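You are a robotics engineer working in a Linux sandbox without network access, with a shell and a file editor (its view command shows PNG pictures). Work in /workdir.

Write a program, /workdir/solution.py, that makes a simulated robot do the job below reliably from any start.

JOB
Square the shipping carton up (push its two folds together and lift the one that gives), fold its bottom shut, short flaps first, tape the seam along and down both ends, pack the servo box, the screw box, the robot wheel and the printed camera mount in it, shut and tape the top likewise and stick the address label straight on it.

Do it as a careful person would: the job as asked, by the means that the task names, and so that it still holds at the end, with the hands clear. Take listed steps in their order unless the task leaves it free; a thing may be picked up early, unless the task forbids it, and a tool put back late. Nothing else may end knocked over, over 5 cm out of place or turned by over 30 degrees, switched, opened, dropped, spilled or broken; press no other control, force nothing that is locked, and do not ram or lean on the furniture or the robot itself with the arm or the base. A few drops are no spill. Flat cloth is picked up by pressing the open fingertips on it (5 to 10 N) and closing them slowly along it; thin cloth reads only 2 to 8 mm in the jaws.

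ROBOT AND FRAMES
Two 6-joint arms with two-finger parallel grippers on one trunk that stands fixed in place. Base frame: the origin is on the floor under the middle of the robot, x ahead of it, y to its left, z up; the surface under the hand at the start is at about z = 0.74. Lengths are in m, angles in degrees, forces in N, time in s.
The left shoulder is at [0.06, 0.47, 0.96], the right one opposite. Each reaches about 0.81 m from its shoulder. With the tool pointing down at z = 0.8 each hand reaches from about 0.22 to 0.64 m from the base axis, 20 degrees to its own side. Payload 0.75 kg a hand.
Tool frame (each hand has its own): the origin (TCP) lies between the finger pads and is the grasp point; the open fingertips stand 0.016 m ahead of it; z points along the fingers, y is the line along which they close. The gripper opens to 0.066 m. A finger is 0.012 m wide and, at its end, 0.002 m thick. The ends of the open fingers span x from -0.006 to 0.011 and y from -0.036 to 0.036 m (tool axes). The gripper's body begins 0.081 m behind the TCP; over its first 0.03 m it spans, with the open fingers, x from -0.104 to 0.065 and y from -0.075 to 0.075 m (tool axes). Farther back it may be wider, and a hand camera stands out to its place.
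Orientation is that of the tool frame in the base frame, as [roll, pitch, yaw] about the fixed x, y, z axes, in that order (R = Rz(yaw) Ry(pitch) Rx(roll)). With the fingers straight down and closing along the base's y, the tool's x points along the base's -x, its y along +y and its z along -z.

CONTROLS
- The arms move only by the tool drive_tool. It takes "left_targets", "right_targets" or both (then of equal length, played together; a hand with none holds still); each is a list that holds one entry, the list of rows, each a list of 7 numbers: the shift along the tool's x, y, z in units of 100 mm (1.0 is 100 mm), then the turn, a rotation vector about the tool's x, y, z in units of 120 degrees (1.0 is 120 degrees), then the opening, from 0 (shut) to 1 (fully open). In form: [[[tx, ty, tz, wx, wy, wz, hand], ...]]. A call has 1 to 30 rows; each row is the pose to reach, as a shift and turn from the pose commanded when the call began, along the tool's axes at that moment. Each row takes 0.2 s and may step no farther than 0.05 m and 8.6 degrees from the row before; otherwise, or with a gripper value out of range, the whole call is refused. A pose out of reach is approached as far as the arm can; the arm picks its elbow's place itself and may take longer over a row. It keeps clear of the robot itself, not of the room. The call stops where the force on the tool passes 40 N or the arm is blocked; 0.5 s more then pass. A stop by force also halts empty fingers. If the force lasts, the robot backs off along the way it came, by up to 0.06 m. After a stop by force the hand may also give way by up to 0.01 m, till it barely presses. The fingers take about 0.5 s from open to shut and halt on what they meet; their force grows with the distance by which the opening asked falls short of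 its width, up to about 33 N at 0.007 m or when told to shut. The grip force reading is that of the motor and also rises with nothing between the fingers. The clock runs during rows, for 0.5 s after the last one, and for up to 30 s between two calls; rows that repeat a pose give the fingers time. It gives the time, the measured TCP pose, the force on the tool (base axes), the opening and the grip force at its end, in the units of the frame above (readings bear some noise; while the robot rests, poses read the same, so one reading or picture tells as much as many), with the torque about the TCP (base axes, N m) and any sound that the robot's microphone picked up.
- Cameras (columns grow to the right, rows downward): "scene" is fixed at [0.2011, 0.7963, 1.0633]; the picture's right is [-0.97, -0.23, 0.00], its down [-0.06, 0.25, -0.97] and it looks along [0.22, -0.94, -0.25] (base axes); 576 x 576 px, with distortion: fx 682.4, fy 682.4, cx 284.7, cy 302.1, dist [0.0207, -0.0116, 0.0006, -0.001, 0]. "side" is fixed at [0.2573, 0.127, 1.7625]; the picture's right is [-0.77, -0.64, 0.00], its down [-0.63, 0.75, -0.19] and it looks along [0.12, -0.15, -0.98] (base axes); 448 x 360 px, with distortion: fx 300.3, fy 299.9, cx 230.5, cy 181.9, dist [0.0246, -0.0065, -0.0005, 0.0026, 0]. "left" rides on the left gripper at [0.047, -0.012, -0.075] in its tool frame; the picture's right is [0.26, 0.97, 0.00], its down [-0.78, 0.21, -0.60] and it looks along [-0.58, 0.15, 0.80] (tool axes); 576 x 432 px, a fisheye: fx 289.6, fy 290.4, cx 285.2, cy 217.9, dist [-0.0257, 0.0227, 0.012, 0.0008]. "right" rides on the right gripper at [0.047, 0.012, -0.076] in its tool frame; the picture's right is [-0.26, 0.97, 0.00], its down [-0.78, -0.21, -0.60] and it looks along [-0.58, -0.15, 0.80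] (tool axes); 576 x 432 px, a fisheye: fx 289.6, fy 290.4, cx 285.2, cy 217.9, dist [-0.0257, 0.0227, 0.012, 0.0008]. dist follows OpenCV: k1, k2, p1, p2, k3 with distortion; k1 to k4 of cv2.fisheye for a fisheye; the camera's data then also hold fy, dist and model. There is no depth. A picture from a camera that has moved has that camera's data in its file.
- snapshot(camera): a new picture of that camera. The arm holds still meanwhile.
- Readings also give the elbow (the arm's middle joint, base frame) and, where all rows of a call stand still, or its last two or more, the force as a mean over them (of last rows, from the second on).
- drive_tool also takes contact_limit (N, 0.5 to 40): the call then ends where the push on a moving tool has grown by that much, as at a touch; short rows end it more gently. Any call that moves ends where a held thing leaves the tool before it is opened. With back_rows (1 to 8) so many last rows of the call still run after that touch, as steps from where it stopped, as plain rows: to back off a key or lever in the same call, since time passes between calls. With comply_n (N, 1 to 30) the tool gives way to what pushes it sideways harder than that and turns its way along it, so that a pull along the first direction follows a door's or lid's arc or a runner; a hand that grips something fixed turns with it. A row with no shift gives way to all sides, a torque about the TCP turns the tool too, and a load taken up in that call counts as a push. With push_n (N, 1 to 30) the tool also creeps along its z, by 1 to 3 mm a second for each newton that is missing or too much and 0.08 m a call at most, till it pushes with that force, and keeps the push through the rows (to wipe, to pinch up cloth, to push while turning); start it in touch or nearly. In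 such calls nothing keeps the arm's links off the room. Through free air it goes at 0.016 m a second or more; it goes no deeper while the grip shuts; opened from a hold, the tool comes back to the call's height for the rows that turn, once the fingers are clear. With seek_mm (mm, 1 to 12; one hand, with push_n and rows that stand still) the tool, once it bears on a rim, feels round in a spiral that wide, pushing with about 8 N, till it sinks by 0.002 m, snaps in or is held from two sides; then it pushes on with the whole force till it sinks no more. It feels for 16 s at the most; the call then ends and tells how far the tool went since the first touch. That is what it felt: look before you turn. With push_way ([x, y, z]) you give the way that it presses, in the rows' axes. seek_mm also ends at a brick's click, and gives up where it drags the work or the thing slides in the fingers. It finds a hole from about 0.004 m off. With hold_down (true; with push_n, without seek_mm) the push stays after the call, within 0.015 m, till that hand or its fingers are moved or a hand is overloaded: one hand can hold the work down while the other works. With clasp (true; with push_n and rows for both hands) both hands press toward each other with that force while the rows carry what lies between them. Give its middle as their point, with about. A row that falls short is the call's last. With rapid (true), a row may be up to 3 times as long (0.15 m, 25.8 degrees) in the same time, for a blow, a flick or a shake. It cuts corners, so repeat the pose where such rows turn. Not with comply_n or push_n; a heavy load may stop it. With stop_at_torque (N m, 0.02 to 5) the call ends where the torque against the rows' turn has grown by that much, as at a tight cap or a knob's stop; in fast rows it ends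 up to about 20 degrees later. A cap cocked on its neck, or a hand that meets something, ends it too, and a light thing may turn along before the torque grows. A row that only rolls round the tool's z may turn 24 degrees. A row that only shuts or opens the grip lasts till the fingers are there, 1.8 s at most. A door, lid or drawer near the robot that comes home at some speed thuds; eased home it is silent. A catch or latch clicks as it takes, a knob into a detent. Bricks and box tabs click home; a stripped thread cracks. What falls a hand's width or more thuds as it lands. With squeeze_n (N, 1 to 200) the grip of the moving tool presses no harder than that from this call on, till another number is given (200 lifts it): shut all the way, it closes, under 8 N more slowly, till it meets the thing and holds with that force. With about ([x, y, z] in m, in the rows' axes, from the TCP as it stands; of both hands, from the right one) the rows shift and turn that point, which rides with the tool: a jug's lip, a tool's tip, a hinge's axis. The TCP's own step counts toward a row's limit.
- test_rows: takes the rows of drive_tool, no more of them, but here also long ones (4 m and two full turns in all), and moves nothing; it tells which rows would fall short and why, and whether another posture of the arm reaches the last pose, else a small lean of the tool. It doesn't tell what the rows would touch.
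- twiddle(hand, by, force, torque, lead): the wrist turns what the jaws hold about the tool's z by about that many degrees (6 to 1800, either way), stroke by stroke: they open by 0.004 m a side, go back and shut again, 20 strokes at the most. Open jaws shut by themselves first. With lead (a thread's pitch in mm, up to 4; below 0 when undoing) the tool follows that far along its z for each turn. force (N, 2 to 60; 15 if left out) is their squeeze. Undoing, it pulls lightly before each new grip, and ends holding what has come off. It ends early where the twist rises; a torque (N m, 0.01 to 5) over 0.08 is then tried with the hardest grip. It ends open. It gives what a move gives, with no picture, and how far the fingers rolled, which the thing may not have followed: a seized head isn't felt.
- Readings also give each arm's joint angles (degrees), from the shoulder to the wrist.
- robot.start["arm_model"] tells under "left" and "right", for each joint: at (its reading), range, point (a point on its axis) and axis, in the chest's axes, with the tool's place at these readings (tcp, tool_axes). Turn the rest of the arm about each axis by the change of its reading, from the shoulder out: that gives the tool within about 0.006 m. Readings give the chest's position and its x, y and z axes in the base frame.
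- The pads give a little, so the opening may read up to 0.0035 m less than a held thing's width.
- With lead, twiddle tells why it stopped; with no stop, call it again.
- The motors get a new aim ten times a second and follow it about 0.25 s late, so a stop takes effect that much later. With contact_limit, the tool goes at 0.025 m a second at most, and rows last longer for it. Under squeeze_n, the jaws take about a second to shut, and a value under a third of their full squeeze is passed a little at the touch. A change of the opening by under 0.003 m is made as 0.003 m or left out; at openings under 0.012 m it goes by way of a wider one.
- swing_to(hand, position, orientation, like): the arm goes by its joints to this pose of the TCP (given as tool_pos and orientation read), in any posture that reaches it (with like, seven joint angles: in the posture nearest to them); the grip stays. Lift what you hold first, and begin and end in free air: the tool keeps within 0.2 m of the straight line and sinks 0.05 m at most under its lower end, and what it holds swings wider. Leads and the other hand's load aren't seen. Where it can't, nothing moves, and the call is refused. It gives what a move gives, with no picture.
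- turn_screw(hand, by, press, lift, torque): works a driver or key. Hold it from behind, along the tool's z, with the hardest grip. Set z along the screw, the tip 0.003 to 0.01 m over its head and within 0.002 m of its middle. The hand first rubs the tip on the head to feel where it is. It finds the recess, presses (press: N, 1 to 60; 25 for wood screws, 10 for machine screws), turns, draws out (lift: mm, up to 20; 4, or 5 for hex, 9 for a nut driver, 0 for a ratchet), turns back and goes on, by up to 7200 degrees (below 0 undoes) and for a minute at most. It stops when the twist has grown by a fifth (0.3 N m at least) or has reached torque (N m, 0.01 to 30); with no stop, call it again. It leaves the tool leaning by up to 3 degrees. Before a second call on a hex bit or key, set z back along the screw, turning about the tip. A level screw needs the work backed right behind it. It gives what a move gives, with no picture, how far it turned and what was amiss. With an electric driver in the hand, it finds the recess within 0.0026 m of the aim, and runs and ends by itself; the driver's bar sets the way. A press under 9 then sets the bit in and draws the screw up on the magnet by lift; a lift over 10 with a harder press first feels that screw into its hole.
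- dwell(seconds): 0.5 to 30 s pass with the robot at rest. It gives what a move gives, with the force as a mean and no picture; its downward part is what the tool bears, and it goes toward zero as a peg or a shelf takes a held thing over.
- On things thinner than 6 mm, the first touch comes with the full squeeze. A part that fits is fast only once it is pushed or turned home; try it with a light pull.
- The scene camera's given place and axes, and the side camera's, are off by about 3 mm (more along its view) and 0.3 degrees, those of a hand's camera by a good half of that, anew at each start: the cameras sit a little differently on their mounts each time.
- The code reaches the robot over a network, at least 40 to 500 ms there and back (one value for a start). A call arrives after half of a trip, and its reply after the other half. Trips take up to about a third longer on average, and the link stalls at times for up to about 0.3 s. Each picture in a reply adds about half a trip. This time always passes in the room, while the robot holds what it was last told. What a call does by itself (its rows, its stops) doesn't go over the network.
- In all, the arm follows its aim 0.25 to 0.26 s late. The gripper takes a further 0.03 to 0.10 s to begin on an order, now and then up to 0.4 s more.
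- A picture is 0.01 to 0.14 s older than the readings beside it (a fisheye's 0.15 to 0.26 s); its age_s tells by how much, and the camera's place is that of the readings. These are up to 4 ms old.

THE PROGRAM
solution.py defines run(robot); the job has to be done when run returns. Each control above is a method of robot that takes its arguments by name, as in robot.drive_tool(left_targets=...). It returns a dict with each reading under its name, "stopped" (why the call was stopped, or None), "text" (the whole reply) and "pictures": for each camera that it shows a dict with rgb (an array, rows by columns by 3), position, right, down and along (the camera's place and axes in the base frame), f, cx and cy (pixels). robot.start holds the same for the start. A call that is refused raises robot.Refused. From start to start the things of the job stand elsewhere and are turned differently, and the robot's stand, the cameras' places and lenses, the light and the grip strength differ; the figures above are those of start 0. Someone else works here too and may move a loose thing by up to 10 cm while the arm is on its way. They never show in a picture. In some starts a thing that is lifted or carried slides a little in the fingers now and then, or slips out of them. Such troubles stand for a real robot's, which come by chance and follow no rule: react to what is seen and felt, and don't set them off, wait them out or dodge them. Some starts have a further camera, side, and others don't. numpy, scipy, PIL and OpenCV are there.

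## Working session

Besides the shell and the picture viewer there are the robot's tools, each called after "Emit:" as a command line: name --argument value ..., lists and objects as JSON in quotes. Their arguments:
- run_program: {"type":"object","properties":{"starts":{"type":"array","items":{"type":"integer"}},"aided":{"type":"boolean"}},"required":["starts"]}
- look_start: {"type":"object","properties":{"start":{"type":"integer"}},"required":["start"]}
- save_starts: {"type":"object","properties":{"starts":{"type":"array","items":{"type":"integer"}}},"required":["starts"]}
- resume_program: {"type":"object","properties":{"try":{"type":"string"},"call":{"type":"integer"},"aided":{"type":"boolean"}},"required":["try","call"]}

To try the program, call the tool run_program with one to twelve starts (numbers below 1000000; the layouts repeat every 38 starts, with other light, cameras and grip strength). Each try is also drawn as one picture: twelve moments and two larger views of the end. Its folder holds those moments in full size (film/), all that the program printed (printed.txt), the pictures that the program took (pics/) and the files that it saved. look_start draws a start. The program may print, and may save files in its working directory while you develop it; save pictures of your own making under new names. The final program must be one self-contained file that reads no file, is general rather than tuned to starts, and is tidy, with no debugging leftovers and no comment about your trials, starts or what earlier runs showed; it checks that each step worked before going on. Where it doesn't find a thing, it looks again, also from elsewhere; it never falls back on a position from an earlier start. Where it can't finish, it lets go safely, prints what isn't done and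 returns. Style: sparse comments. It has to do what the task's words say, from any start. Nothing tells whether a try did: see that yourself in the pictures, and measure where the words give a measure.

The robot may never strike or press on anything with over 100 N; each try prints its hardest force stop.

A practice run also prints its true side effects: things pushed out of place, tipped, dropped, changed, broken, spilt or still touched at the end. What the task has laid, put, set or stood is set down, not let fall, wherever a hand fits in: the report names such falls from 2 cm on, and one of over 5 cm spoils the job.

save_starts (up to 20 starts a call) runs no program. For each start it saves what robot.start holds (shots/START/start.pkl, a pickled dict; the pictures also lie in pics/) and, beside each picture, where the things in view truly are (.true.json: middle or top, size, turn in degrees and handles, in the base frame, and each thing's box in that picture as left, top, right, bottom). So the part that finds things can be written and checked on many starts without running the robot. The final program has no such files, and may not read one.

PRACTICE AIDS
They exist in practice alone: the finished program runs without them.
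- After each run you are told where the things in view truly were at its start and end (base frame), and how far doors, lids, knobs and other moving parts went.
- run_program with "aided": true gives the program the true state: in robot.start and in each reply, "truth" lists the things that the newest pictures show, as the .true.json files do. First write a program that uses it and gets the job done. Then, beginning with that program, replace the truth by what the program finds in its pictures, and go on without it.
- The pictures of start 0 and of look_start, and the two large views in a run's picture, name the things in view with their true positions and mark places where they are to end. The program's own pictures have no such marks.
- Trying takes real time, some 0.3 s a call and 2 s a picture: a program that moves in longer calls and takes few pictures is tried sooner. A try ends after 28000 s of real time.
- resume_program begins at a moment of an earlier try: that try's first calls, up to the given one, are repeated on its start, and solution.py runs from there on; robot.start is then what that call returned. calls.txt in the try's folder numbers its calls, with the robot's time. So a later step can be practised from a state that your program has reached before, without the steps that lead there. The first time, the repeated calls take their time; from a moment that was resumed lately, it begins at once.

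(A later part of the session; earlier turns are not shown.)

```bash
cd /workdir && cat src/cam.py src/see.py src/shapes.py src/scene.py
```

```text
# ----------------------------------------------------------------- cameras

def ramp(x, low, high):
    return np.clip((x - low) / (high - low), 0, 1)


COLOURS = {
    'card': lambda a, b, v: (ramp(0.58 * a - 0.81 * b, 0.12, 0.24) * ramp(0.81 * a + 0.7 * b, 0.12, 0.06)
                             * ramp(a + 0.25 * b, -0.02, 0.04) * ramp(v, -2.3, -1.9)),
    'blue': lambda a, b, v: ramp(b - a, 0.25, 0.55) * ramp(b, 0.1, 0.25) * ramp(v, -1.6, -1.2),
    'green': lambda a, b, v: ramp(np.minimum(-a, -b), 0.12, 0.3) * ramp(v, -2.2, -1.8),
    'yellow': lambda a, b, v: ramp(-b, 0.5, 0.8) * ramp(a + 0.03 * b, 0.24, 0.17) * ramp(a, -0.1, 0.0) * ramp(v, -1.6, -1.2),
    'orange': lambda a, b, v: ramp(-b, 0.4, 0.6) * ramp(a, 0.26, 0.36) * ramp(v, -1.8, -1.3),
    'red': lambda a, b, v: ramp(a, 0.5, 0.7) * ramp(b + 0.2 * a, -0.14, -0.04) * ramp(v, -2.0, -1.5),
    'dark': lambda a, b, v: ramp(v, -0.55, -0.85) * ramp(np.hypot(a, b) + 0.08 * v, 0.16, 0.08),
    'slate': lambda a, b, v: ramp(v, -0.5, -0.8) * ramp(a, 0.1, 0.02) * ramp(b, -0.1, -0.02) * ramp(b - a, 0.75, 0.55),
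    'pale': lambda a, b, v: ramp(v, -0.55, -0.3) * ramp(np.hypot(a, b), 0.22, 0.12),
}


class Shot:
    """A picture with its camera, its colours measured against the pale table top."""

    def __init__(self, pic, white=None, arm=None):
        self.rgb, self.arm, self.fingers = np.asarray(pic['rgb']), arm, None
        self.eye = vec(*pic['position'])
        self.axes = Rot.from_matrix(np.column_stack([pic['right'], pic['down'], pic['along']])).as_matrix()
        self.f, self.c = vec(pic['f'], pic.get('fy', pic['f'])), vec(pic['cx'], pic['cy'])
        self.fisheye = pic.get('model') == 'fisheye'
        self.k = np.r_[np.ravel(pic.get('dist', ())), np.zeros(5)][:5]
        if arm:
            self.angles = arm.angles
            p, R = forward(arm.side, arm.angles)
            self.mount = R.T @ (self.eye - p), R.T @ self.axes
            self.place(arm.faults)
        self.log = np.log(cv2.GaussianBlur(self.rgb.astype(np.float32), (0, 0), 0.7) + 4)
        self.balance(white)
        self.maps = {}

    def place(self, faults):
        p, R = forward(self.arm.side, self.angles + faults[:6])
        self.eye, self.axes = p + R @ (self.mount[0] + faults[6:9]) + faults[12:], R @ spun(faults[9:12]) @ self.mount[1]
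        return self

    def balance(self, white):
        px = self.project(grid((0.28, 0.66), (-0.7, 0.35), 0.008))
        log = self.at(self.log, px)[self.inside(px)]
        if len(log) < 500:
            log = self.log[::4, ::4].reshape(-1, 3)
        tint = log[:, [0, 2]] - log[:, [1]]
        pale = (log[:, 2] >= np.percentile(log[:, 2], 75)) & (log.max(1) < 5.53)
        if white is not None:
            pale &= np.linalg.norm(tint - white, axis=1) < 0.1
        self.white = np.median(tint[pale], 0) if pale.sum() > 30 else vec(0.03, -0.07) if white is None else white
        self.a, self.b = (self.log[..., i] - self.log[..., 1] - w for i, w in zip((0, 2), self.white))
        level = np.median(log[pale, 1]) if pale.sum() > 30 else np.percentile(self.log[..., 1], 85)
        self.light = self.log[..., 1] + np.maximum(np.maximum(self.a, self.b), 0) - level

    def colour(self, name):
        if name not in self.maps:
            self.maps[name] = COLOURS[name](self.a, self.b, self.light).astype(np.float32)
        return self.maps[name]

    def project(self, points):
        q, k = (points - self.eye) @ self.axes, self.k
        if self.fisheye:
            r = np.hypot(q[..., 0], q[..., 1]) + 1e-12
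            t = np.minimum(np.arctan2(r, q[..., 2]), 1.45)
            return q[..., :2] * (t * np.polyval([*k[3::-1], 1], t * t) / r)[..., None] * self.f + self.c
        x, y = (np.clip(q[..., i] / np.maximum(q[..., 2], 1e-3), -1.5, 1.5) for i in (0, 1))
        r2 = x * x + y * y
        g = 1 + r2 * (k[0] + r2 * (k[1] + r2 * k[4]))
        return np.stack([x * g + 2 * k[2] * x * y + k[3] * (r2 + 2 * x * x),
                         y * g + k[2] * (r2 + 2 * y * y) + 2 * k[3] * x * y], -1) * self.f + self.c

    def rays(self, px):
        d = (px - self.c) / self.f
        if self.fisheye:
            r = t = np.minimum(np.linalg.norm(d, axis=-1), 1.3) + 1e-12
            for _ in range(6):
                t = r / np.polyval([*self.k[3::-1], 1], t * t)
            q = np.concatenate([d * (np.sin(t) / r)[..., None], np.cos(t)[..., None]], -1)
        else:
            d = cv2.undistortPoints(d.reshape(-1, 1, 2), np.eye(3), self.k).reshape(d.shape)
            q = np.concatenate([d, np.ones(d.shape[:-1] + (1,))], -1)
        return q / np.linalg.norm(q, axis=-1, keepdims=True) @ self.axes.T

    def at(self, image, px):
        maps = px.astype(np.float32).reshape(len(px), -1, 2)
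        out = cv2.remap(image, maps[..., 0], maps[..., 1], cv2.INTER_LINEAR, borderMode=cv2.BORDER_REPLICATE)
        return out.reshape(px.shape[:-1] + image.shape[2:])

    def inside(self, px):
        h, w = self.rgb.shape[:2]
        ok = (px[..., 0] > 4) & (px[..., 0] < w - 5) & (px[..., 1] > 4) & (px[..., 1] < h - 5)
        if self.fingers is not None:
            ok &= self.at(self.fingers, px) < 0.5
        return ok & (np.linalg.norm(px - self.c, axis=-1) < 310) if self.fisheye else ok


def grid(xs, ys, pitch, z=TABLE):
    x, y = np.meshgrid(np.arange(*xs, pitch), np.arange(*ys, pitch), indexing='ij')
    return np.stack([x, y, np.full_like(x, z)], -1)


# ----------------------------------------------------------- model fitting

def block(centre, axes, size):
    """The six faces of a cuboid, each as a corner and two sides."""
    e = (axes * np.asarray(size)).T
    low = centre - e.sum(0) / 2
    return np.array([[low + k * e[i], e[i - 1], e[i - 2]] for i in range(3) for k in (0, 1)])


def hits(eye, rays, faces):
    """Distance along each ray to each face, infinite where it misses."""
    n = np.cross(faces[:, 1], faces[:, 2])
    nn = (n * n).sum(1)[:, None]
    first, second = np.cross(faces[:, 2], n) / nn, np.cross(n, faces[:, 1]) / nn
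    rel = eye - faces[:, 0]
    t = -(rel * n).sum(1) / (rays @ n.T + 1e-15)
    s, r = (rel * first).sum(1) + t * (rays @ first.T), (rel * second).sum(1) + t * (rays @ second.T)
    return np.where((t > 0) & (s >= 0) & (s <= 1) & (r >= 0) & (r <= 1), t, np.inf)


class Edges:
    """Points on the visible edges of some faces, each matched to an edge in the picture."""

    def __init__(self, shot, colour, faces, reach):
        self.shot = shot
        spacing = 0.01 if colour == 'card' else 0.005
        index, place, way = [], [], []
        for i in range(len(faces)):
            for k in (0, 1):
                n = max(1, round(norm(faces[i, 1 + k]) / spacing))
                for side in (0, 1):
                    for t in (np.arange(n) + 0.5) / n:
                        index.append(i)
                        place.append((1, t, side) if k == 0 else (1, side, t))
                        way.append(1 + k)
        self.index, self.place = np.array(index), np.array(place)
        points = self.points(faces)
        px = shot.project(points)
        along = shot.project(points + faces[self.index, way] * 1e-3) - px
        normal = np.column_stack([along[:, 1], -along[:, 0]]) / (np.linalg.norm(along, axis=1)[:, None] + 1e-12)
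        depth = np.linalg.norm(points - shot.eye, axis=1)
        seen = hits(shot.eye, (points - shot.eye) / depth[:, None], faces).min(1) > depth - 0.004
        seen &= shot.inside(px) & ((points - shot.eye) @ shot.axes[:, 2] > 0.2 * depth)
        fore, aft, *close = (hits(shot.eye, shot.rays(px + k * normal), faces) for k in (3.5, -3.5, 0.7, -0.7))
        free = [np.isinf(t.min(1)) for t in (fore, aft, *close)]
        outline = (free[0] != free[1]) & np.where(free[0], free[2], free[3])
        n = np.cross(faces[:, 1], faces[:, 2])
        n /= np.linalg.norm(n, axis=1)[:, None]
        crease = ~free[0] & ~free[1] & (np.abs((n[fore.argmin(1)] * n[aft.argmin(1)]).sum(1)) < 0.85)
        keep = seen & (outline | crease)
        normal[free[1]] *= -1
        self.index, self.place, self.found, self.normal, self.outline = (
            v[keep] for v in (self.index, self.place, px, normal, outline))
        self.sure = self.shown = np.zeros(0)
        if keep.any():
            self.search(colour, reach)

    def points(self, faces):
        return np.einsum('ij,ijk->ik', self.place, faces[self.index])

    def search(self, colour, reach):
        shot, k = self.shot, np.arange(-reach - 4, reach + 4.1)
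        line = self.found[:, None] + k[None, :, None] * self.normal[:, None]
        log, own = shot.at(shot.log, line), shot.at(shot.colour(colour), line)
        blind = 1 - shot.inside(line) * (1 if colour in ('slate', 'pale') else 1 - shot.at(shot.colour('dark'), line))
        step = np.linalg.norm(log[:, 2:] - log[:, :-2], axis=2)
        before, step, after = step[:, 2:-4], step[:, 3:-3], step[:, 4:-2]
        inner, outer = np.maximum(own[:, :-8], own[:, 1:-7]), np.minimum(own[:, 8:], own[:, 7:-1])
        hidden = np.maximum(blind[:, 8:], blind[:, :-8])
        fits = np.where(self.outline[:, None], inner * (1 - 0.8 * outer), 0.5 * inner * outer) * (1 - hidden)
        score = fits * np.tanh(step / 0.25) * (step >= before) * (step > after)
        best = (score * np.exp(-0.7 * (k[4:-4] / reach) ** 2)).argmax(1)
        pick = (np.arange(len(best)), best)
        shift = k[4:-4][best] + 0.5 * (before[pick] - after[pick]) / np.minimum(before[pick] - 2 * step[pick] + after[pick], -1e-6)
        self.found = self.found + shift[:, None] * self.normal
        self.sure, self.shown = score[pick], self.outline & (hidden[:, reach] < 0.5)

    def misses(self, faces):
        return ((self.shot.project(self.points(faces)) - self.found) * self.normal).sum(1)


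class Fit:
    """Moves the numbers x of a model, which gives (colour, faces) pairs, till its edges meet those in the pictures."""

    def __init__(self, shots, model, x, sigma, reaches=(14, 9, 6, 4, 3), prior=None):
        x, sigma = np.array(x, float), np.array(sigma, float)
        prior = x if prior is None else prior
        for reach in reaches:
            edges = [(i, Edges(shot, *part, reach)) for i, part in enumerate(model(x)) for shot in shots]
            sure = np.concatenate([e.sure for _, e in edges])

            def misses(x):
                parts = model(x)
                return np.concatenate([e.misses(parts[i][1]) for i, e in edges])
            r = misses(x)
            J = np.column_stack([misses(x + d) - r for d in np.diag(sigma) * 1e-3]) * 1e3
            step = np.zeros(len(x))
            for scale in (1, 0.6, 0.4, 0.3):
                weight = sure / (1 + ((r + J @ step) / (scale * reach)) ** 2) ** 2 / (0.5 * reach) ** 2
                H = J.T @ (J * weight[:, None]) + np.eye(len(x))
                step = -np.linalg.solve(H, J.T @ (weight * r) + (x - prior) / sigma)
            x = x + sigma * step
        met = (np.abs(misses(x)) < 2) & (sure > 0.15)
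        shown = np.concatenate([e.shown for _, e in edges]) > 0
        self.x, self.spread = x, sigma * np.sqrt(np.diag(np.linalg.inv(H)))
        self.count, self.share = int(met.sum()), (met & shown).sum() / (shown.sum() + 5)


def overlay(shots, model, x, steps):
    """Moves the first numbers of a model, in ever smaller steps, to where it covers most of its colour and least else."""
    def cover(x):
        corners = np.einsum('kj,ijl->ikl', rim, model(x)[1])
        total = 0
        for shot, worth in zip(shots, worths):
            mask = np.zeros(worth.shape, np.uint8)
            for face in (4 * shot.project(corners)).astype(np.int32):
                cv2.fillPoly(mask, [face], 1, shift=4)
            total += worth[mask > 0].sum()
        return total

    rim = np.array([(1, *k) for k in ((0, 0), (0.5, 0), (1, 0), (1, 0.5), (1, 1), (0.5, 1), (0, 1), (0, 0.5))])
    worths = [((2 * shot.colour(model(x)[0]) - 1) * (1 - (0 if shot.fingers is None else shot.fingers)))[::4, ::4] for shot in shots]
    best, moves = (cover(x), np.array(x, float)), np.eye(len(x))[:len(steps)] * np.array(steps)[:, None]
    for scale in (1, 1, 1, 1, 0.5, 0.5, 0.5, 0.25, 0.25):
        for move in moves * scale:
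            best = max([best] + [(cover(best[1] + k * move), best[1] + k * move) for k in (-1, 1)], key=lambda b: b[0])
    return best[1]


def spot(shots, colour, z, patches, area, yaws, pitch=0.003):
    """The best match, seen from above, of rectangles (weight, x, y, length, width): x, y, yaw and its score."""
    n = math.ceil(max(math.hypot(abs(x) + a / 2, abs(y) + b / 2) for _, x, y, a, b in patches) / pitch)
    points = grid(*((low - n * pitch, high + n * pitch) for low, high in area), pitch, z)
    votes = count = 0
    for shot in shots:
        px = shot.project(points)
        seen = shot.inside(px) * ramp(np.linalg.norm(points - shot.eye, axis=-1), 0.8, 0.35)
        votes, count = votes + seen * (2 * shot.at(shot.colour(colour), px) - 1), count + seen
    plan = (votes / (count + 0.3)).astype(np.float32)
    cells, best = (np.indices((2 * n + 1,) * 2) - n) * pitch, (0, 0, 0, -1)
    for yaw in yaws:
        u, w = cells[0] * cos(yaw) + cells[1] * sin(yaw), cells[1] * cos(yaw) - cells[0] * sin(yaw)
        mask = np.zeros(u.shape, np.float32)
        for weight, x, y, a, b in patches:
            mask[(np.abs(u - x) < a / 2) & (np.abs(w - y) < b / 2)] = weight
        mask = np.where(mask > 0, mask / mask[mask > 0].sum(), -mask / mask[mask < 0].sum()) / 2
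        _, score, _, (j, i) = cv2.minMaxLoc(cv2.matchTemplate(plan, mask, cv2.TM_CCORR))
        best = max(best, (*points[i + n, j + n, :2], yaw, score), key=lambda b: b[3])
    return vec(*best[:3]), best[3]


def ringed(length, width, ring):
    return (-1, 0, 0, length + 2 * ring, width + 2 * ring), (1, 0, 0, length, width)


# -------------------------------------------------------------- the things

LONG, WIDE, TALL, FLAP, CARD = 0.21, 0.15, 0.101, 0.0755, 0.0035
ITEMS = {'servo box': ('blue', vec(0.068, 0.046, 0.028)), 'screw box': ('green', vec(0.056, 0.040, 0.032)),
         'robot wheel': ('orange', vec(0.053, 0.053, 0.022)), 'camera mount': ('yellow', vec(0.048, 0.036, 0.035))}
LABEL, LABEL_Z = vec(0.114, 0.076), 0.815
GUN_Z = TABLE + 0.029
ON_FLAPS, ON_BOTTOM = 0.126, 0.054


def carton(origin, axes, square=90.0, near=(0, 0, 0, 0), far=(0, 0, 0, 0)):
    """Walls, then the flaps at +z (near) and at -z (far), each in the order -y, +x, +y, -x; z runs through the tube."""
    slope = heading(square)
    corner = -(LONG * X + WIDE * slope) / 2
    walls, flaps = [], {1: [], -1: []}
    for i, (way, length) in enumerate(((X, LONG), (slope, WIDE), (-X, LONG), (-slope, WIDE))):
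        out = vec(way[1], -way[0], 0)
        high = TALL / 2 - 0.004 * (i % 2)
        lap = CARD * sin(square)
        walls.append([corner + CARD * out - lap * way - high * Z, (length + 2 * lap) * way, 2 * high * Z])
        for end, angles in ((1, near), (-1, far)):
            c, s = cos(angles[i]), sin(angles[i])
            flaps[end].append([corner + CARD * 0.75 * (out * c + end * Z * s) + 0.002 * way + end * high * Z,
                               (length - 0.004) * way, FLAP * (end * Z * c - out * s)])
        corner = corner + length * way
    faces = np.array(walls + flaps[1] + flaps[-1]) @ axes.T
    faces[:, 0] += origin
    return faces


def lying(x, y, yaw, square=2.0, far=0):
    """The tube on its front wall, whose middle is at x, y."""
    u = heading(yaw)
    centre = vec(x, y, TABLE + CARD) + WIDE / 2 * (u * cos(square) + Z * sin(square))
    return 'card', carton(centre, np.column_stack([u, Z, np.cross(u, Z)]), square, far=[far] * 4)


def standing(depth, x, y, yaw, square, *flaps):
    """The tube on end, with its middle at a depth over the table."""
    return 'card', carton(vec(x, y, TABLE + depth), turn(Z, yaw), square, flaps, [90 * (depth < ON_FLAPS)] * 4)


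def item(name, x, y, yaw):
    colour, size = ITEMS[name]
    axes = turn(Z, yaw)
    if colour != 'yellow':
        return colour, block(vec(x, y, TABLE + size[2] / 2), axes, size)
    u, w = axes.T[:2] * size[:2, None]
    corner = vec(x, y, TABLE + 0.002) - (u + w) / 2
    return colour, np.array([[corner, u, w]] + [[corner + k * u + 0.2 * w, 0.6 * w, 0.03 * Z] for k in (0, 1)])


def label(x, y, yaw, z=LABEL_Z):
    u, w = turn(Z, yaw).T[:2] * LABEL[:, None]
    return 'pale', np.array([[vec(x, y, z) - (u + w) / 2, u, w]])


def handle(x, y, yaw):
    axes = turn(Z, yaw)
    return 'red', block(vec(x, y, GUN_Z) + axes @ vec(-0.0915, -0.018, 0), axes, (0.123, 0.02, 0.033))


# ------------------------------------------------------------------ finding

PLACE = vec(0.02, 0.02, 15)
BENCH = (0.2, 0.7), (-0.35, 0.42)


def around(place, reach=0.13):
    return tuple((v - reach, v + reach) for v in place[:2])


def spot_flat(shots):
    (x, y, yaw), score = spot(shots, 'card', TABLE, ringed(0.36, 0.25, 0.04), ((0.25, 0.65), (-0.55, 0.2)), range(-175, 5, 5), 0.006)
    return np.r_[(x, y) - WIDE / 2 * heading(yaw)[:2], yaw]


def spot_item(shots, name, area=BENCH):
    colour, size = ITEMS[name]
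    if colour == 'orange':
        return spot(shots, colour, TABLE + size[2], ringed(0.034, 0.034, 0.014), area, (0, 45), 0.002)
    return spot(shots, colour, TABLE + 0.6 * size[2], ringed(*size[:2], 0.018), area, range(0, 180, 15))


def calibrate(arms, shots):
    """Finds each arm's joint and camera offsets as those with which all its pictures agree about the flat carton and two boxes."""
    def things(x, which, count):
        for arm, faults in zip(which, x[3 * count:].reshape(len(which), -1)):
            for shot in shots[arm]:
                shot.place(faults)
        return [lying(*x[:3])] + [item(name, *x[3 + 3 * i:6 + 3 * i]) for i, name in enumerate(boxes[:count - 1])]

    left, right = arms
    boxes, rough = list(ITEMS)[:2], (36, 28, 22, 16, 12, 8, 5)
    first = Fit(shots[right], lambda x: things(x, [right], 1), np.r_[spot_flat(shots[right]), 0 * FAULTS], np.r_[PLACE * 2, FAULTS], rough)
    places = np.concatenate([first.x[:3]] + [spot_item(shots[left], name)[0] for name in boxes])
    second = Fit(shots[left], lambda x: things(x, [left], 3), np.r_[places, 0 * FAULTS], np.r_[PLACE / 2, PLACE * 2, PLACE * 2, FAULTS], rough)
    both = Fit(shots[left] + shots[right], lambda x: things(x, arms, 3), np.r_[second.x, first.x[3:]],
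               np.r_[np.tile(PLACE * 2, 3), FAULTS, FAULTS], (16, 10, 6, 4, 3), np.r_[second.x[:9], 0 * FAULTS, 0 * FAULTS])
    things(both.x, arms, 3)
    return both.x[9:].reshape(2, -1) if both.share > 0.65 else None


def find_flat(shots):
    fit = Fit(shots, lambda x: [lying(*x)], spot_flat(shots), PLACE)
    return fit.x if fit.share > 0.6 else None


def best_fit(shots, model, guesses, sigma, good=0.8):
    """The best of the fits from some first guesses, then from where these lead by colour; ends early at a good one."""
    best = None
    for k, guess in enumerate(list(guesses) * 2):
        if k >= len(guesses):
            guess = overlay(shots, lambda x: model(*x), guess, 1.5 * sigma[:4])
        fit = Fit(shots, lambda x: [model(*x)], guess, sigma, (30, 20, 14, 9, 6, 4, 3)[2 * (k >= len(guesses)):])
        best = fit if best is None or fit.share > best.share else best
        if best.share > good:
            break
    return best


def find_item(shots, name, area=BENCH):
    place, score = spot_item(shots, name, area)
    if name == 'robot wheel' or score < 0.25:
        return place if score >= 0.25 else None
    fits = [Fit(shots, lambda x: [item(name, *x)], place + (0, 0, k), PLACE, (10, 6, 4, 3)) for k in (0, 45, 90, 135)]
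    best = max(fits, key=lambda fit: fit.share)
    return best.x if best.share > 0.3 else None


def find_label(shots, area=((0.35, 0.75), (-0.3, 0.4))):
    """The label's middle and the way from its loose end to the feeder."""
    patches = (-1, 0, 0, 0.17, 0.17), (1, 0, 0, 0.115, 0.115), (-1, -0.026, 0, *LABEL), (0, -0.08, 0, 0.04, 0.2)
    (x, y, yaw), score = spot(shots, 'slate', LABEL_Z, patches, area, range(-70, 71, 7), 0.004)
    fit = Fit(shots, lambda x: [label(*x)], (x - 0.026 * cos(yaw), y - 0.026 * sin(yaw), yaw), PLACE, (10, 6, 4, 3))
    return fit.x if score > 0.25 and fit.share > 0.25 else None


def find_gun(shots, area=((0.3, 0.68), (-0.78, -0.2))):
    patches = (-1, -0.035, 0, 0.28, 0.11), (1, -0.09, -0.018, 0.12, 0.022), (1, 0.036, 0.01, 0.05, 0.05)
    place, score = spot(shots, 'red', GUN_Z + 0.02, patches, area, range(-60, 61, 5), 0.004)
    fit = Fit(shots, lambda x: [handle(*x)], place, PLACE, (10, 6, 4, 3))
    return fit.x if score > 0.35 and fit.share > 0.3 else None


def find_rims(shots):
    """Where the table ends towards the robot and on the left."""
    def rim(points, axis):
        top = np.mean([np.where(s.inside(px := s.project(points)), 2 * s.at(s.colour('pale'), px) - 1, 0) for s in shots], 0)
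        run = np.cumsum(np.percentile(top, 70, axis=1 - axis))
        return run.argmin() if axis == 0 else run.argmax()
    front = 0.15 + 0.005 * rim(grid((0.15, 0.4), (-0.55, 0.2), 0.005), 0)
    return front, 0.1 + 0.005 * rim(grid((front + 0.02, 0.55), (0.1, 0.6), 0.005), 1)
```

```bash
cd /workdir && cat src/room.py src/plan.py src/job1.py src/job2.py src/job3.py
```

```text
# ---------------------------------------------------------------- clearance

def solid(x, y, yaw, size, ahead=0.0, aside=0.0):
    """A cuboid that stands on the table: its centre, axes and half size."""
    axes = turn(Z, yaw)
    return vec(x, y, TABLE) + axes @ vec(ahead, aside, size[2] / 2), axes, vec(*size) / 2


def clearance(points, solids):
    return min((np.linalg.norm(np.maximum(np.abs((points - centre) @ axes) - half, 0), axis=1).min()
                for centre, axes, half in solids), default=1.0)


def hand_points(poses, opening):
    fingers = [(x, s * (opening / 2 + out), z) for s in (1, -1) for x in (-0.006, 0.008)
               for out, z in ((0.002, TIP), (0.008, -0.01), (0.016, -0.035), (0.026, -0.06))]
    rail = [(x, y, z) for x in (-0.03, 0.022) for y in (-0.075, -0.04, 0, 0.04, 0.075) for z in (-0.081, -0.105)]
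    bracket = [(x, y, z) for y in (-0.021, 0.021) for x, z in ((-0.065, -0.085), (-0.104, -0.098), (-0.104, -0.135))]
    own = np.array(fingers + rail + bracket)
    return np.concatenate([pose[0] + own @ pose[1].T for pose in poses])


def footprint(x, y, yaw, length, width, ahead=0.0):
    u, w = np.meshgrid(np.linspace(-0.5, 0.5, 13) * length + ahead, np.linspace(-0.5, 0.5, 9) * width)
    return vec(x, y, TABLE + 0.005) + np.outer(u, heading(yaw)) + np.outer(w, heading(yaw + 90))


def flat_print(place):
    return footprint(*place, 0.366, 0.252, WIDE / 2)


def by_tip(tip, R):
    return tip - TIP * R[:, 2], R


# ----------------------------------------------------------------- planning

def grasps(name):
    """Turn against the item, dip and width of each grip on two opposite sides."""
    colour, size = ITEMS[name]
    turns = range(0, 360, 30) if colour == 'orange' else (90, 270) if colour == 'yellow' else (0, 180, 90, 270)
    return [(k, dip, size[0] if k % 180 else size[1]) for k in turns for dip in (90, 78, 66, 54, 42, 102, 114)
            if size[0] < 0.06 or k % 180 == 0]


def holding(place, grasp, floor=TABLE):
    return vec(place[0], place[1], floor + 0.021), pointing(place[2] + grasp[0], grasp[1])


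def hover(pose, by=0.1):
    return pose[0] + by * unit(Z - pose[1][:, 2]), pose[1]


def moved(pose, by):
    return (pose[0] + by, *pose[1:])


def edge_on(tip, azimuth, dip, across=None):
    """Shut fingers with the flat of their tip ahead, the camera towards the robot."""
    return by_tip(tip, frame(slant(heading(azimuth), dip), x=heading(wrap(azimuth + 90, 180) + 180 if across is None else across)))


def near_fold(place, skew, dip=55, raised=0.0):
    """The left hand at the fold that stays down; raised turns that fold up about the front wall's other end."""
    tip = vec(place[0], place[1], TABLE + 0.001) + heading(place[2]) * (LONG / 2 - 0.003 - LONG * cos(raised)) + Z * LONG * sin(raised)
    return edge_on(tip, place[2] + skew, 55 + (dip - 55) * raised / 50)


def far_fold(place, square):
    """The right hand at the fold that rises."""
    tip = vec(place[0], place[1], TABLE + 0.001) + heading(place[2]) * (LONG / 2 + 0.004 + WIDE * cos(square))
    return edge_on(tip + Z * (WIDE - 0.01) * sin(square), place[2] + 180, 80)


def stand_path(start, end, depth, along, dip):
    """The left hand on the upper flap while the tube turns from its front wall onto the end that is depth from its middle."""
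    path = []
    for t in np.linspace(0, 1, 10):
        x, y, yaw = start[:3] + (end - start[:3]) * t
        u, tip = heading(yaw), 90 * t
        centre = vec(x, y, TABLE + 0.0785 * cos(tip) + depth * sin(tip))
        path.append((centre + turn(u, 90 - tip) @ (along * u + 0.0769 * heading(yaw + 90) + 0.115 * Z),
                     turn(u, min(90 - tip, 72)) @ pointing(yaw, dip)))
    return path


def standing_up(arm, start, end, depth):
    return max((stand_path(start, end, depth, *grip) for grip in ((-0.04, 50), (-0.055, 50), (-0.055, 42), (-0.055, 57), (-0.06, 35))),
               key=lambda path: min(arm.ease(path), 14))


def pressing(side, places, spot, dip):
    """Shut fingers that press on one spot of the flat carton at each of its places."""
    tips = [vec(place[0], place[1], TABLE + 0.009) + turn(Z, place[2]) @ spot for place in places]
    azimuth = bearing(tips[0] + tips[-1] - 2 * shoulder(side))
    return [edge_on(tip, azimuth, dip, azimuth - 90 * side) for tip in tips]


# ------------------------------------------------------------------ the job

SURVEY = (((0.34, 0.10, 1.03, -25, 95), (0.32, -0.47, 1.05, 0, 95)), ((0.33, 0.24, 1.05, -10, 102), (0.36, -0.22, 1.06, 0, 104)),
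          ((0.42, 0.14, 1.0, -90, 62), (0.42, -0.33, 1.0, 90, 66)), ((0.30, 0.12, 1.02, -10, 66), (0.30, -0.25, 1.02, 5, 68)))
FARTHER = (((0.33, 0.02, 1.02, -50, 80), (0.33, -0.58, 1.03, -20, 85)), ((0.42, 0.3, 1.03, -20, 85), (0.38, -0.1, 1.02, 40, 80)))
HIGH = 1.05


def posed(x, y, z, azimuth, dip):
    return vec(x, y, z), pointing(azimuth, dip)


class Bench:
    """Knows where the things lie, and moves the items and the flat carton about."""

    def __init__(self, robot):
        self.bot = Robot(robot)
        self.left, self.right = self.arms = self.bot.arms
        self.items, self.gun, self.label = {}, None, None
        self.height, self.body = 0.9, []

    def views(self, stations):
        shots = {arm: [] for arm in self.arms}
        for station in stations:
            self.bot.travel({arm: [posed(*where)] for arm, where in zip(self.arms, station)}, 0, OPEN)
            for arm in self.arms:
                shots[arm].append(self.bot.look(arm))
        return shots

    def survey(self):
        for arm in self.arms:
            self.bot.swing(arm, arm.q)
        shots = {arm: [] for arm in self.arms}
        for stations in (SURVEY, FARTHER, SURVEY):
            for arm, more in self.views(stations).items():
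                shots[arm] += more
                arm.white = np.median([shot.white for shot in shots[arm]], 0)
                dark = np.max([shot.light for shot in shots[arm]], 0) < -0.6
                arm.fingers = cv2.dilate(dark.astype(np.float32), np.ones((5, 5)))
                for shot in shots[arm]:
                    shot.balance(arm.white)
                    shot.fingers = arm.fingers
            faults = calibrate(self.arms, shots)
            if faults is None:
                continue
            for arm, found in zip(self.arms, faults):
                arm.recalibrate(found)
            every = shots[self.left] + shots[self.right]
            self.flat, self.label, self.gun = find_flat(every), find_label(every), find_gun(every)
            self.items = {name: find_item(every, name) for name in ITEMS}
            if not any(place is None for place in (self.flat, self.label, self.gun, *self.items.values())):
                self.front, self.end = find_rims(every)
                return self.choose_site()
        raise Failed('the carton, the items, the label and the tape gun were not all found')

    def fixtures(self):
        return [solid(0, 0, 0, (0.36, 1.4, 0.1)), solid(*self.label, (0.122, 0.122, 0.078), 0.026), solid(*self.label, (*LABEL, 0.078)),
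                solid(*self.gun, (0.13, 0.03, 0.048), -0.09, -0.018), solid(*self.gun, (0.07, 0.104, 0.06), 0.036, 0.01),
                solid(*self.gun, (0.104, 0.07, 0.06), 0.036, 0.01), solid(*self.gun, (0.07, 0.06, 0.06), 0.12, -0.033)]

    def loose(self, but=None):
        return [solid(*place, ITEMS[name][1]) for name, place in self.items.items() if name != but]

    def watch(self, target, arms=None, wide=1.0):
        """Pictures of a spot from both sides."""
        paths = {}
        for arm in arms or self.arms:
            azimuth = bearing(target - shoulder(arm.side))
            options = [(target - wide * far * slant(heading(azimuth + k), dip), pointing(azimuth + k, dip + 10))
                       for dip in (62, 52, 42, 72, 32) for k in (0, -20, 20) for far in (0.24, 0.3)]
            paths[arm] = [next((pose for pose in options if arm.ease([pose]) > 12 and pose[0][2] > target[2] + 0.15),
                               max(options, key=lambda pose: arm.ease([pose])))]
        self.bot.travel(paths, self.height, OPEN)
        return [self.bot.look(arm) for arm in paths]

    def rest(self, *arms):
        self.bot.travel({arm: [posed(0.3, 0.36 * arm.side, HIGH, -25 * arm.side, 85)] for arm in arms}, HIGH, OPEN)

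    def choose_site(self):
        """Where the carton is to stand: in reach of both hands, with room to be turned."""
        def cost(p):
            return abs(p[1] + 0.14) + abs(p[0] - 0.35) + 5 * max(0, 0.15 - clearance(p[None], self.fixtures()))
        spots = grid((self.front + 0.09, 0.45), (-0.25, -0.09), 0.005).reshape(-1, 3)
        self.site = np.r_[min(spots, key=cost)[:2], -82]
        self.dock = vec(self.front + 0.05, self.site[1] + 0.18)

    def opening(self, place, slack=1.0):
        """How the left hand leans if the carton can be opened and stood up from this place, else None."""
        solids = self.fixtures()
        spread = flat_print(place)
        if spread[:, 0].max() > max(0.59, flat_print(self.flat)[:, 0].max()) or place[0] < self.front + 0.075 * slack:
            return None
        fars = [far_fold(place, square) for square in (0, 45, 90)]
        back = 0.015 * heading(place[2])
        if clearance(spread, solids) < 0.01 * slack - 0.004 or clearance(hand_points(fars + [moved(fars[0], back)], 0), solids) < 0.012 * slack:
            return None
        if self.right.ease(fars) < 16 * slack:
            return None
        if any(clearance(footprint(*(place + (self.site - place) * t), 0.22, 0.252 - 0.07 * t), solids) < 0.012 * slack for t in (0.3, 0.6)):
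            return None
        for skew in sorted((0, -12, -24), key=lambda skew: -min(self.left.ease([near_fold(place, skew)]), 19)):
            low = near_fold(place, skew)
            if self.left.ease([low]) > 14 * slack and clearance(hand_points([low, moved(low, -back)], 0), solids) > 0.015 * slack:
                for dip in (55, 45, 35):
                    if self.left.ease([near_fold(place, skew, dip, raised) for raised in (0, 25, 52)]) > 10 * slack:
                        return (skew, dip) if self.left.ease(standing_up(self.left, place, self.site, ON_FLAPS)) > 7 * slack else None
        return None

    def choose_flat(self):
        """The place nearest to where the flat carton lies from which it can be opened."""
        if self.opening(self.flat, 0.8):
            return self.flat
        places = [vec(x, y, yaw) for x in np.arange(0.3, 0.47, 0.015) for y in np.arange(-0.24, 0.03, 0.015) for yaw in range(-115, -59, 5)]
        places.sort(key=lambda place: norm((place - self.flat) * (1, 1, 0.003)))
        for slack in (1.3, 1.0, 0.6):
            for place in places:
                if self.opening(place, slack):
                    return place
        raise Failed('there is no room to open the carton')

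    def obstacles(self, but=None):
        return self.fixtures() + self.loose(but) + self.body

    def grade(self, arm, poses, opening, solids):
        """One where the arm is at ease in these poses and the hand well clear, below zero where they are impossible."""
        ease = arm.ease(poses) / 12
        return min(ease, clearance(hand_points(poses, opening), solids) / 0.012 - 0.2, 1) if ease > 0 else -1

    def plan_shift(self, arm, name, targets, floor=TABLE, solids=None):
        """The grade, grip and target with which an item is moved best."""
        best, around_it = (-1, None, None), self.obstacles(name)
        for grasp in grasps(name):
            pose, lean = holding(self.items[name], grasp), abs(grasp[1] - 90) / 200
            first = self.grade(arm, [hover(pose), pose], min(grasp[2] + 0.02, OPEN), around_it)
            for k, target in enumerate(targets):
                if first - lean - k / 500 <= max(best[0], 0):
                    break
                pose = holding(target, grasp, floor)
                second = self.grade(arm, [hover(pose), pose], grasp[2] + 0.012, around_it if solids is None else solids)
                best = max(best, (min(first, second) - lean - k / 500, grasp, target), key=lambda plan: plan[0])
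        return best

    def search(self, name):
        for wide in (1.0, 1.3):
            place = find_item(self.watch(vec(*self.items[name][:2], TABLE), wide=wide), name, around(self.items[name], 0.2 * wide))
            if place is not None:
                break
        else:
            place = find_item(sum(self.views(SURVEY + FARTHER).values(), []), name, ((0.2, 0.7), (-0.6, 0.45)))
        if place is None:
            raise Failed('the %s is not to be found' % name)
        self.items[name] = place
        self.rest(*self.arms)

    def pick(self, arm, name, grasp):
        """Looks again from close by and lifts the item; False if it is not where it was or does not come along."""
        opening = min(grasp[2] + 0.02, OPEN)
        pose = holding(self.items[name], grasp)
        self.bot.travel({arm: [hover(pose), pose]}, self.height, OPEN)
        place = find_item([self.bot.look(arm)], name, around(self.items[name]))
        if place is None:
            self.search(name)
            return False
        change = place - self.items[name]
        change[2] = 0 if name == 'robot wheel' else wrap(change[2], 180)
        self.items[name] = self.items[name] + change
        if norm(change * (1, 1, 0.001)) > 0.02:
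            return False
        pose = holding(self.items[name], grasp)
        self.bot.move({arm: [(*hover(pose, 0.04), opening)]})
        self.bot.settle(arm)
        self.bot.move({arm: [pose]}, step=0.02)
        self.bot.settle(arm, within=0.003, tries=1)
        self.bot.grip(arm, 0, squeeze_n=10)
        if abs(arm.gap - grasp[2]) < 0.006 and self.bot.move({arm: [moved(pose, 0.04 * Z)]}, step=0.02) and arm.gap > grasp[2] - 0.008:
            return True
        self.release(arm, pose, OPEN)
        return False

    def release(self, arm, pose, opening, rise=0.08):
        self.bot.move({arm: [(*pose, None)]}, step=0.02)
        self.bot.grip(arm, opening, squeeze_n=200)
        self.bot.move({arm: [moved(pose, 0.03 * Z), moved(pose, rise * Z)]}, step=0.03)

    def shift(self, arm, name, grasp, target):
        """Moves an item to another place on the table; False if it has to be tried again."""
        if not self.pick(arm, name, grasp):
            return False
        pose = holding(target, grasp)
        way = [arm.goal[0] + (pose[0] - arm.goal[0]) * t for t in np.linspace(0, 1, 12)]
        clear = clearance(np.array(way) * (1, 1, 0) + (TABLE + 0.04) * Z, self.fixtures()[1:] + [s for s in self.body if s[2][2] > 0.01]) > 0.1
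        if not self.bot.travel({arm: [moved(pose, 0.02 * Z), pose]}, 0.82 if clear else self.height) or arm.gap < grasp[2] - 0.008:
            self.items[name] = np.r_[arm.goal[0][:2], 0]
            self.release(arm, arm.goal, OPEN)
            self.search(name)
            return False
        self.bot.settle(arm)
        self.release(arm, pose, min(grasp[2] + 0.016, OPEN))
        self.items[name] = target
        return True

    def make_room(self, goal):
        """Moves the items that lie where the carton or the hands have to go."""
        lean = self.opening(goal, 0.6)
        low = near_fold(goal, *lean)
        ring = [self.site[:2] + r * heading(k)[:2] for r in (0.08, 0.15) for k in range(0, 360, 12)]
        busy = np.concatenate(
            [flat_print(self.flat + (goal - self.flat) * t) for t in (np.linspace(0.2, 1, 5) if goal is not self.flat else ())]
            + [footprint(*(goal + (self.site - goal) * t), 0.24, 0.26) for t in (0.3, 0.6)]
            + [hand_points([low, moved(low, -0.03 * heading(goal[2]))], 0) - 0.015 * Z, np.c_[ring, np.full(len(ring), TABLE)]])
        spare = np.concatenate([busy, flat_print(self.flat), footprint(*self.dock, 0, 0.1, 0.1)])
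        for _ in range(14):
            names = [name for name in ITEMS if clearance(busy, [solid(*self.items[name], ITEMS[name][1])]) < 0.015]
            if not names:
                return
            plans = [(*self.plan_shift(arm, name, self.parking(arm, name, spare)), arm, name) for arm in self.arms for name in names]
            grade, grasp, target, arm, name = max(plans, key=lambda plan: min(plan[0], 0.3) + plan[0] / 100 + plan[3].side / 20 * (plan[0] > 0))
            if grade <= 0:
                break
            self.shift(arm, name, grasp, target)
            if arm is self.right:
                self.rest(arm)
        raise Failed('the items could not be moved out of the way')

    def parking(self, arm, name, spare):
        """Free places for an item, the roomiest and nearest first, each with several turns."""
        others, spots = self.fixtures() + self.loose(name), []
        for p in grid((self.front + 0.04, 0.6), (-0.2, self.end - 0.04), 0.02).reshape(-1, 3):
            room = min(clearance(p[None], others) - 0.035, np.linalg.norm(spare - p, axis=1).min() - 0.04)
            far = norm((p - shoulder(arm.side))[:2])
            if room > 0.012 and 0.22 < far < 0.62:
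                spots.append((0.2 * norm(p[:2] - self.items[name][:2]) + max(0, far - 0.52) - min(room, 0.04), *p[:2]))
        return [vec(x, y, yaw) for _, x, y in sorted(spots)[:5] for yaw in range(0, 360, 30)]

    def see_flat(self, guess):
        centre = vec(guess[0], guess[1], TABLE) + WIDE / 2 * heading(guess[2])
        for wide in (1.1, 1.3):
            shots = self.watch(centre, wide=wide)
            fit = best_fit(shots, lying, (guess, spot_flat(shots)), PLACE)
            if fit.share > 0.6:
                self.flat = fit.x
                return
        raise Failed('the flat carton is not to be seen')

    def drag(self, goal):
        """Presses on the flat carton and slides it: with both hands, or with the right alone to bring it within reach."""
        def places(lead):
            return [self.flat + (goal - self.flat) * (t, t, t ** lead) for t in np.linspace(0, 1, 7)]

        def presses(arm, way, spots):
            paths = (pressing(arm.side, way, vec(*spot, 0), dip) for dip in (75, 65, 55, 48) for spot in spots)
            return next((path for path in paths if self.grade(arm, path[::3], 0, self.fixtures() + self.loose()) > 0.8), None)

        way = max(map(places, (1, 2, 0.5)), key=lambda way: min(min(clearance(flat_print(p), self.fixtures()), 0.02) for p in way[2:]))
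        left = presses(self.left, way, ((-0.07, 0), (-0.07, -0.04), (-0.08, -0.08), (-0.08, -0.105)))
        if left:
            paths = {self.left: left, self.right: presses(self.right, way, ((0.21, 0), (0.18, 0), (0.16, -0.04), (0.16, 0.04)))}
        else:
            way = [np.r_[self.flat[:2] + (goal - self.flat)[:2] * t - WIDE / 2 * (heading(self.flat[2]) - heading(goal[2]))[:2] * t, self.flat[2]]
                   for t in np.linspace(0, 1, 7)]
            paths = {self.right: presses(self.right, way, ((WIDE / 2, 0), (WIDE / 2 + 0.03, 0)))}
            self.rest(self.left)
        if None in paths.values():
            raise Failed('the flat carton is out of reach')
        self.bot.travel({arm: [moved(path[0], 0.02 * Z)] + path for arm, path in paths.items()}, self.height, 0)
        self.bot.move({arm: [path[0], (None, None, None, -6 * Z)] + [(*pose, None, 2.5 * unit(pose[0] - before[0]) - 6 * Z)
                                                                    for before, pose in zip(path, path[1:])]
                       for arm, path in paths.items()}, step=0.012, insist=2)
        self.bot.move({arm: [(*arm.pose, None, FREE), moved(arm.pose, 0.05 * Z)] for arm in paths}, step=0.025, insist=1)
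        self.see_flat(way[-1])

    def lay_out(self):
        """Makes room and brings the flat carton to where both hands can open it."""
        for _ in range(6):
            self.body = [solid(*self.flat, (0.366, 0.252, 0.01), WIDE / 2)]
            before, goal = self.flat, self.choose_flat()
            self.make_room(goal)
            self.see_flat(before)
            if norm((self.flat - before) * (1, 1, 0.003)) < 0.02:
                if goal is not before:
                    self.drag(goal)
                if norm((self.flat - goal) * (1, 1, 0.003)) < 0.02 and self.opening(self.flat, 0.6):
                    return
        raise Failed('the flat carton could not be brought within reach')


class Job(Bench):
    def see_tube(self, guess, squares, far=0):
        """Place and squareness of the carton on its front wall."""
        for wide in (1.2, 1.45):
            shots = self.watch(vec(guess[0], guess[1], TABLE + 0.06), wide=wide)
            fit = best_fit(shots, lambda *x: lying(*x, far), [np.r_[guess[:3], square] for square in squares], np.r_[PLACE, 15])
            if fit.share > 0.55:
                return fit.x
        raise Failed('the carton is not to be seen')

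    def bend(self, place, squeeze):
        """Pushes the two folds together, lifts the right one and bends the walls past square, so that they stay."""
        def push(square, force):
            self.bot.move({left: [(*low, None, force * brace)], right: [(*far_fold(place, square), None, -force * u)]}, step=0.012, insist=2)

        left, right, u = self.left, self.right, heading(place[2])
        lean = self.opening(place[:3], 0.3) or (0, 45)
        out = unit(flat(vec(*place[:2], 0) - shoulder(LEFT)))
        brace = u - 0.6 * out * (out @ u)
        low, rising = near_fold(place, *lean), [near_fold(place, *lean, raised) for raised in (5, 10, 18, 26, 34, 42, 50)]
        starts = {left: moved(low, -0.014 * u), right: moved(far_fold(place, place[3]), 0.014 * u)}
        self.bot.travel({left: [moved(starts[left], 0.02 * Z), low] + rising,
                         right: [moved(starts[right], 0.02 * Z), far_fold(place, 45), far_fold(place, 86)]}, self.height, 0)
        self.bot.settle(left, right)
        self.bot.move({arm: [pose] for arm, pose in starts.items()}, step=0.01)
        for force in np.arange(0, squeeze if place[3] < 10 else 9, 3.5):
            push(place[3], force)
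        for square in (4, 7, 10, 14, 19, 25, 32, 40, 50, 62, 74, 86):
            if square > place[3]:
                push(square, np.interp(square, (15, 45, 86), (squeeze, 10, 8)))
            span = norm(right.pose[0] + TIP * right.pose[1][:, 2] - left.pose[0] - TIP * left.pose[1][:, 2])
            if square == 40 and place[3] < 10 and span > 0.358:
                for square in (25, 12, 2):
                    push(square, 6)
                break
        else:
            self.bot.move({left: [(*moved(pose, 0.003 * u), None, 8 * brace) for pose in rising]}, step=0.012, insist=2)
            self.bot.wait(6)
            self.bot.move({left: [(*pose, None, 2 * brace) for pose in rising[::-1] + [moved(low, 0.004 * Z)]]}, step=0.015, insist=2)
        self.bot.move({arm: [(None, None, None, FREE), moved(arm.goal, way + 0.02 * Z), moved(arm.goal, way + 0.08 * Z)]
                       for arm, way in ((left, -0.03 * u), (right, 0.05 * u * (square > 40) + 0.005 * u))}, step=0.015, insist=2)

    def square_up(self):
        self.tube = np.r_[self.flat, 0]
        for squeeze in (18, 22, 25, 22, 25):
            if self.tube[3] < 10:
                self.flat, self.height = self.tube[:3], 0.9
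                self.lay_out()
                self.tube = np.r_[self.flat, 0]
            self.height = 0.96
            self.bend(self.tube, squeeze)
            self.tube = self.see_tube(self.tube, (85, 2, 40))
            if self.tube[3] > 76:
                return
        raise Failed('the carton does not stay square')

    def see_box(self, *guesses):
        """Place, squareness and flaps of the standing carton."""
        for wide in (1.15, 1.4):
            shots = self.watch(vec(*guesses[0][:2], TABLE + self.depth + 0.04), wide=wide)
            fit = best_fit(shots, lambda *x: standing(self.depth, *x), guesses, np.r_[PLACE, 5, [20] * 4])
            if fit.share > 0.55:
                self.box = fit.x
                return
        raise Failed('the carton is not to be seen')

    def stand(self, depth):
        """Takes the lying carton by its upper flap and stands it with that end up."""
        arm, u = self.left, heading(self.tube[2])
        path = standing_up(arm, self.tube + np.r_[(WIDE * cos(self.tube[3]) * u)[:2], 0, 0], self.site, depth)
        before = moved(path[0], -0.042 * heading(self.tube[2] + 90))
        self.rest(self.right)
        self.bot.travel({arm: [moved(before, 0.03 * Z), before] + path}, 1.0, 0.045)
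        self.bot.move({arm: [before]})
        self.bot.settle(arm)
        self.bot.move({arm: [path[0]]}, step=0.02)
        self.bot.grip(arm, 0, squeeze_n=200)
        self.bot.move({arm: [moved(pose, 0.002 * Z) for pose in path[1:]] + path[-1:]}, step=0.02, insist=1)
        self.bot.settle(arm, within=0.005, tries=1)
        self.bot.grip(arm, 0.045)
        self.bot.move({arm: [hover(path[-1], 0.06)]}, step=0.03)
        self.depth, self.height = depth, TABLE + depth + 0.18
        self.see_box(np.r_[self.site, 90, 0, 0, 0, 0])
```

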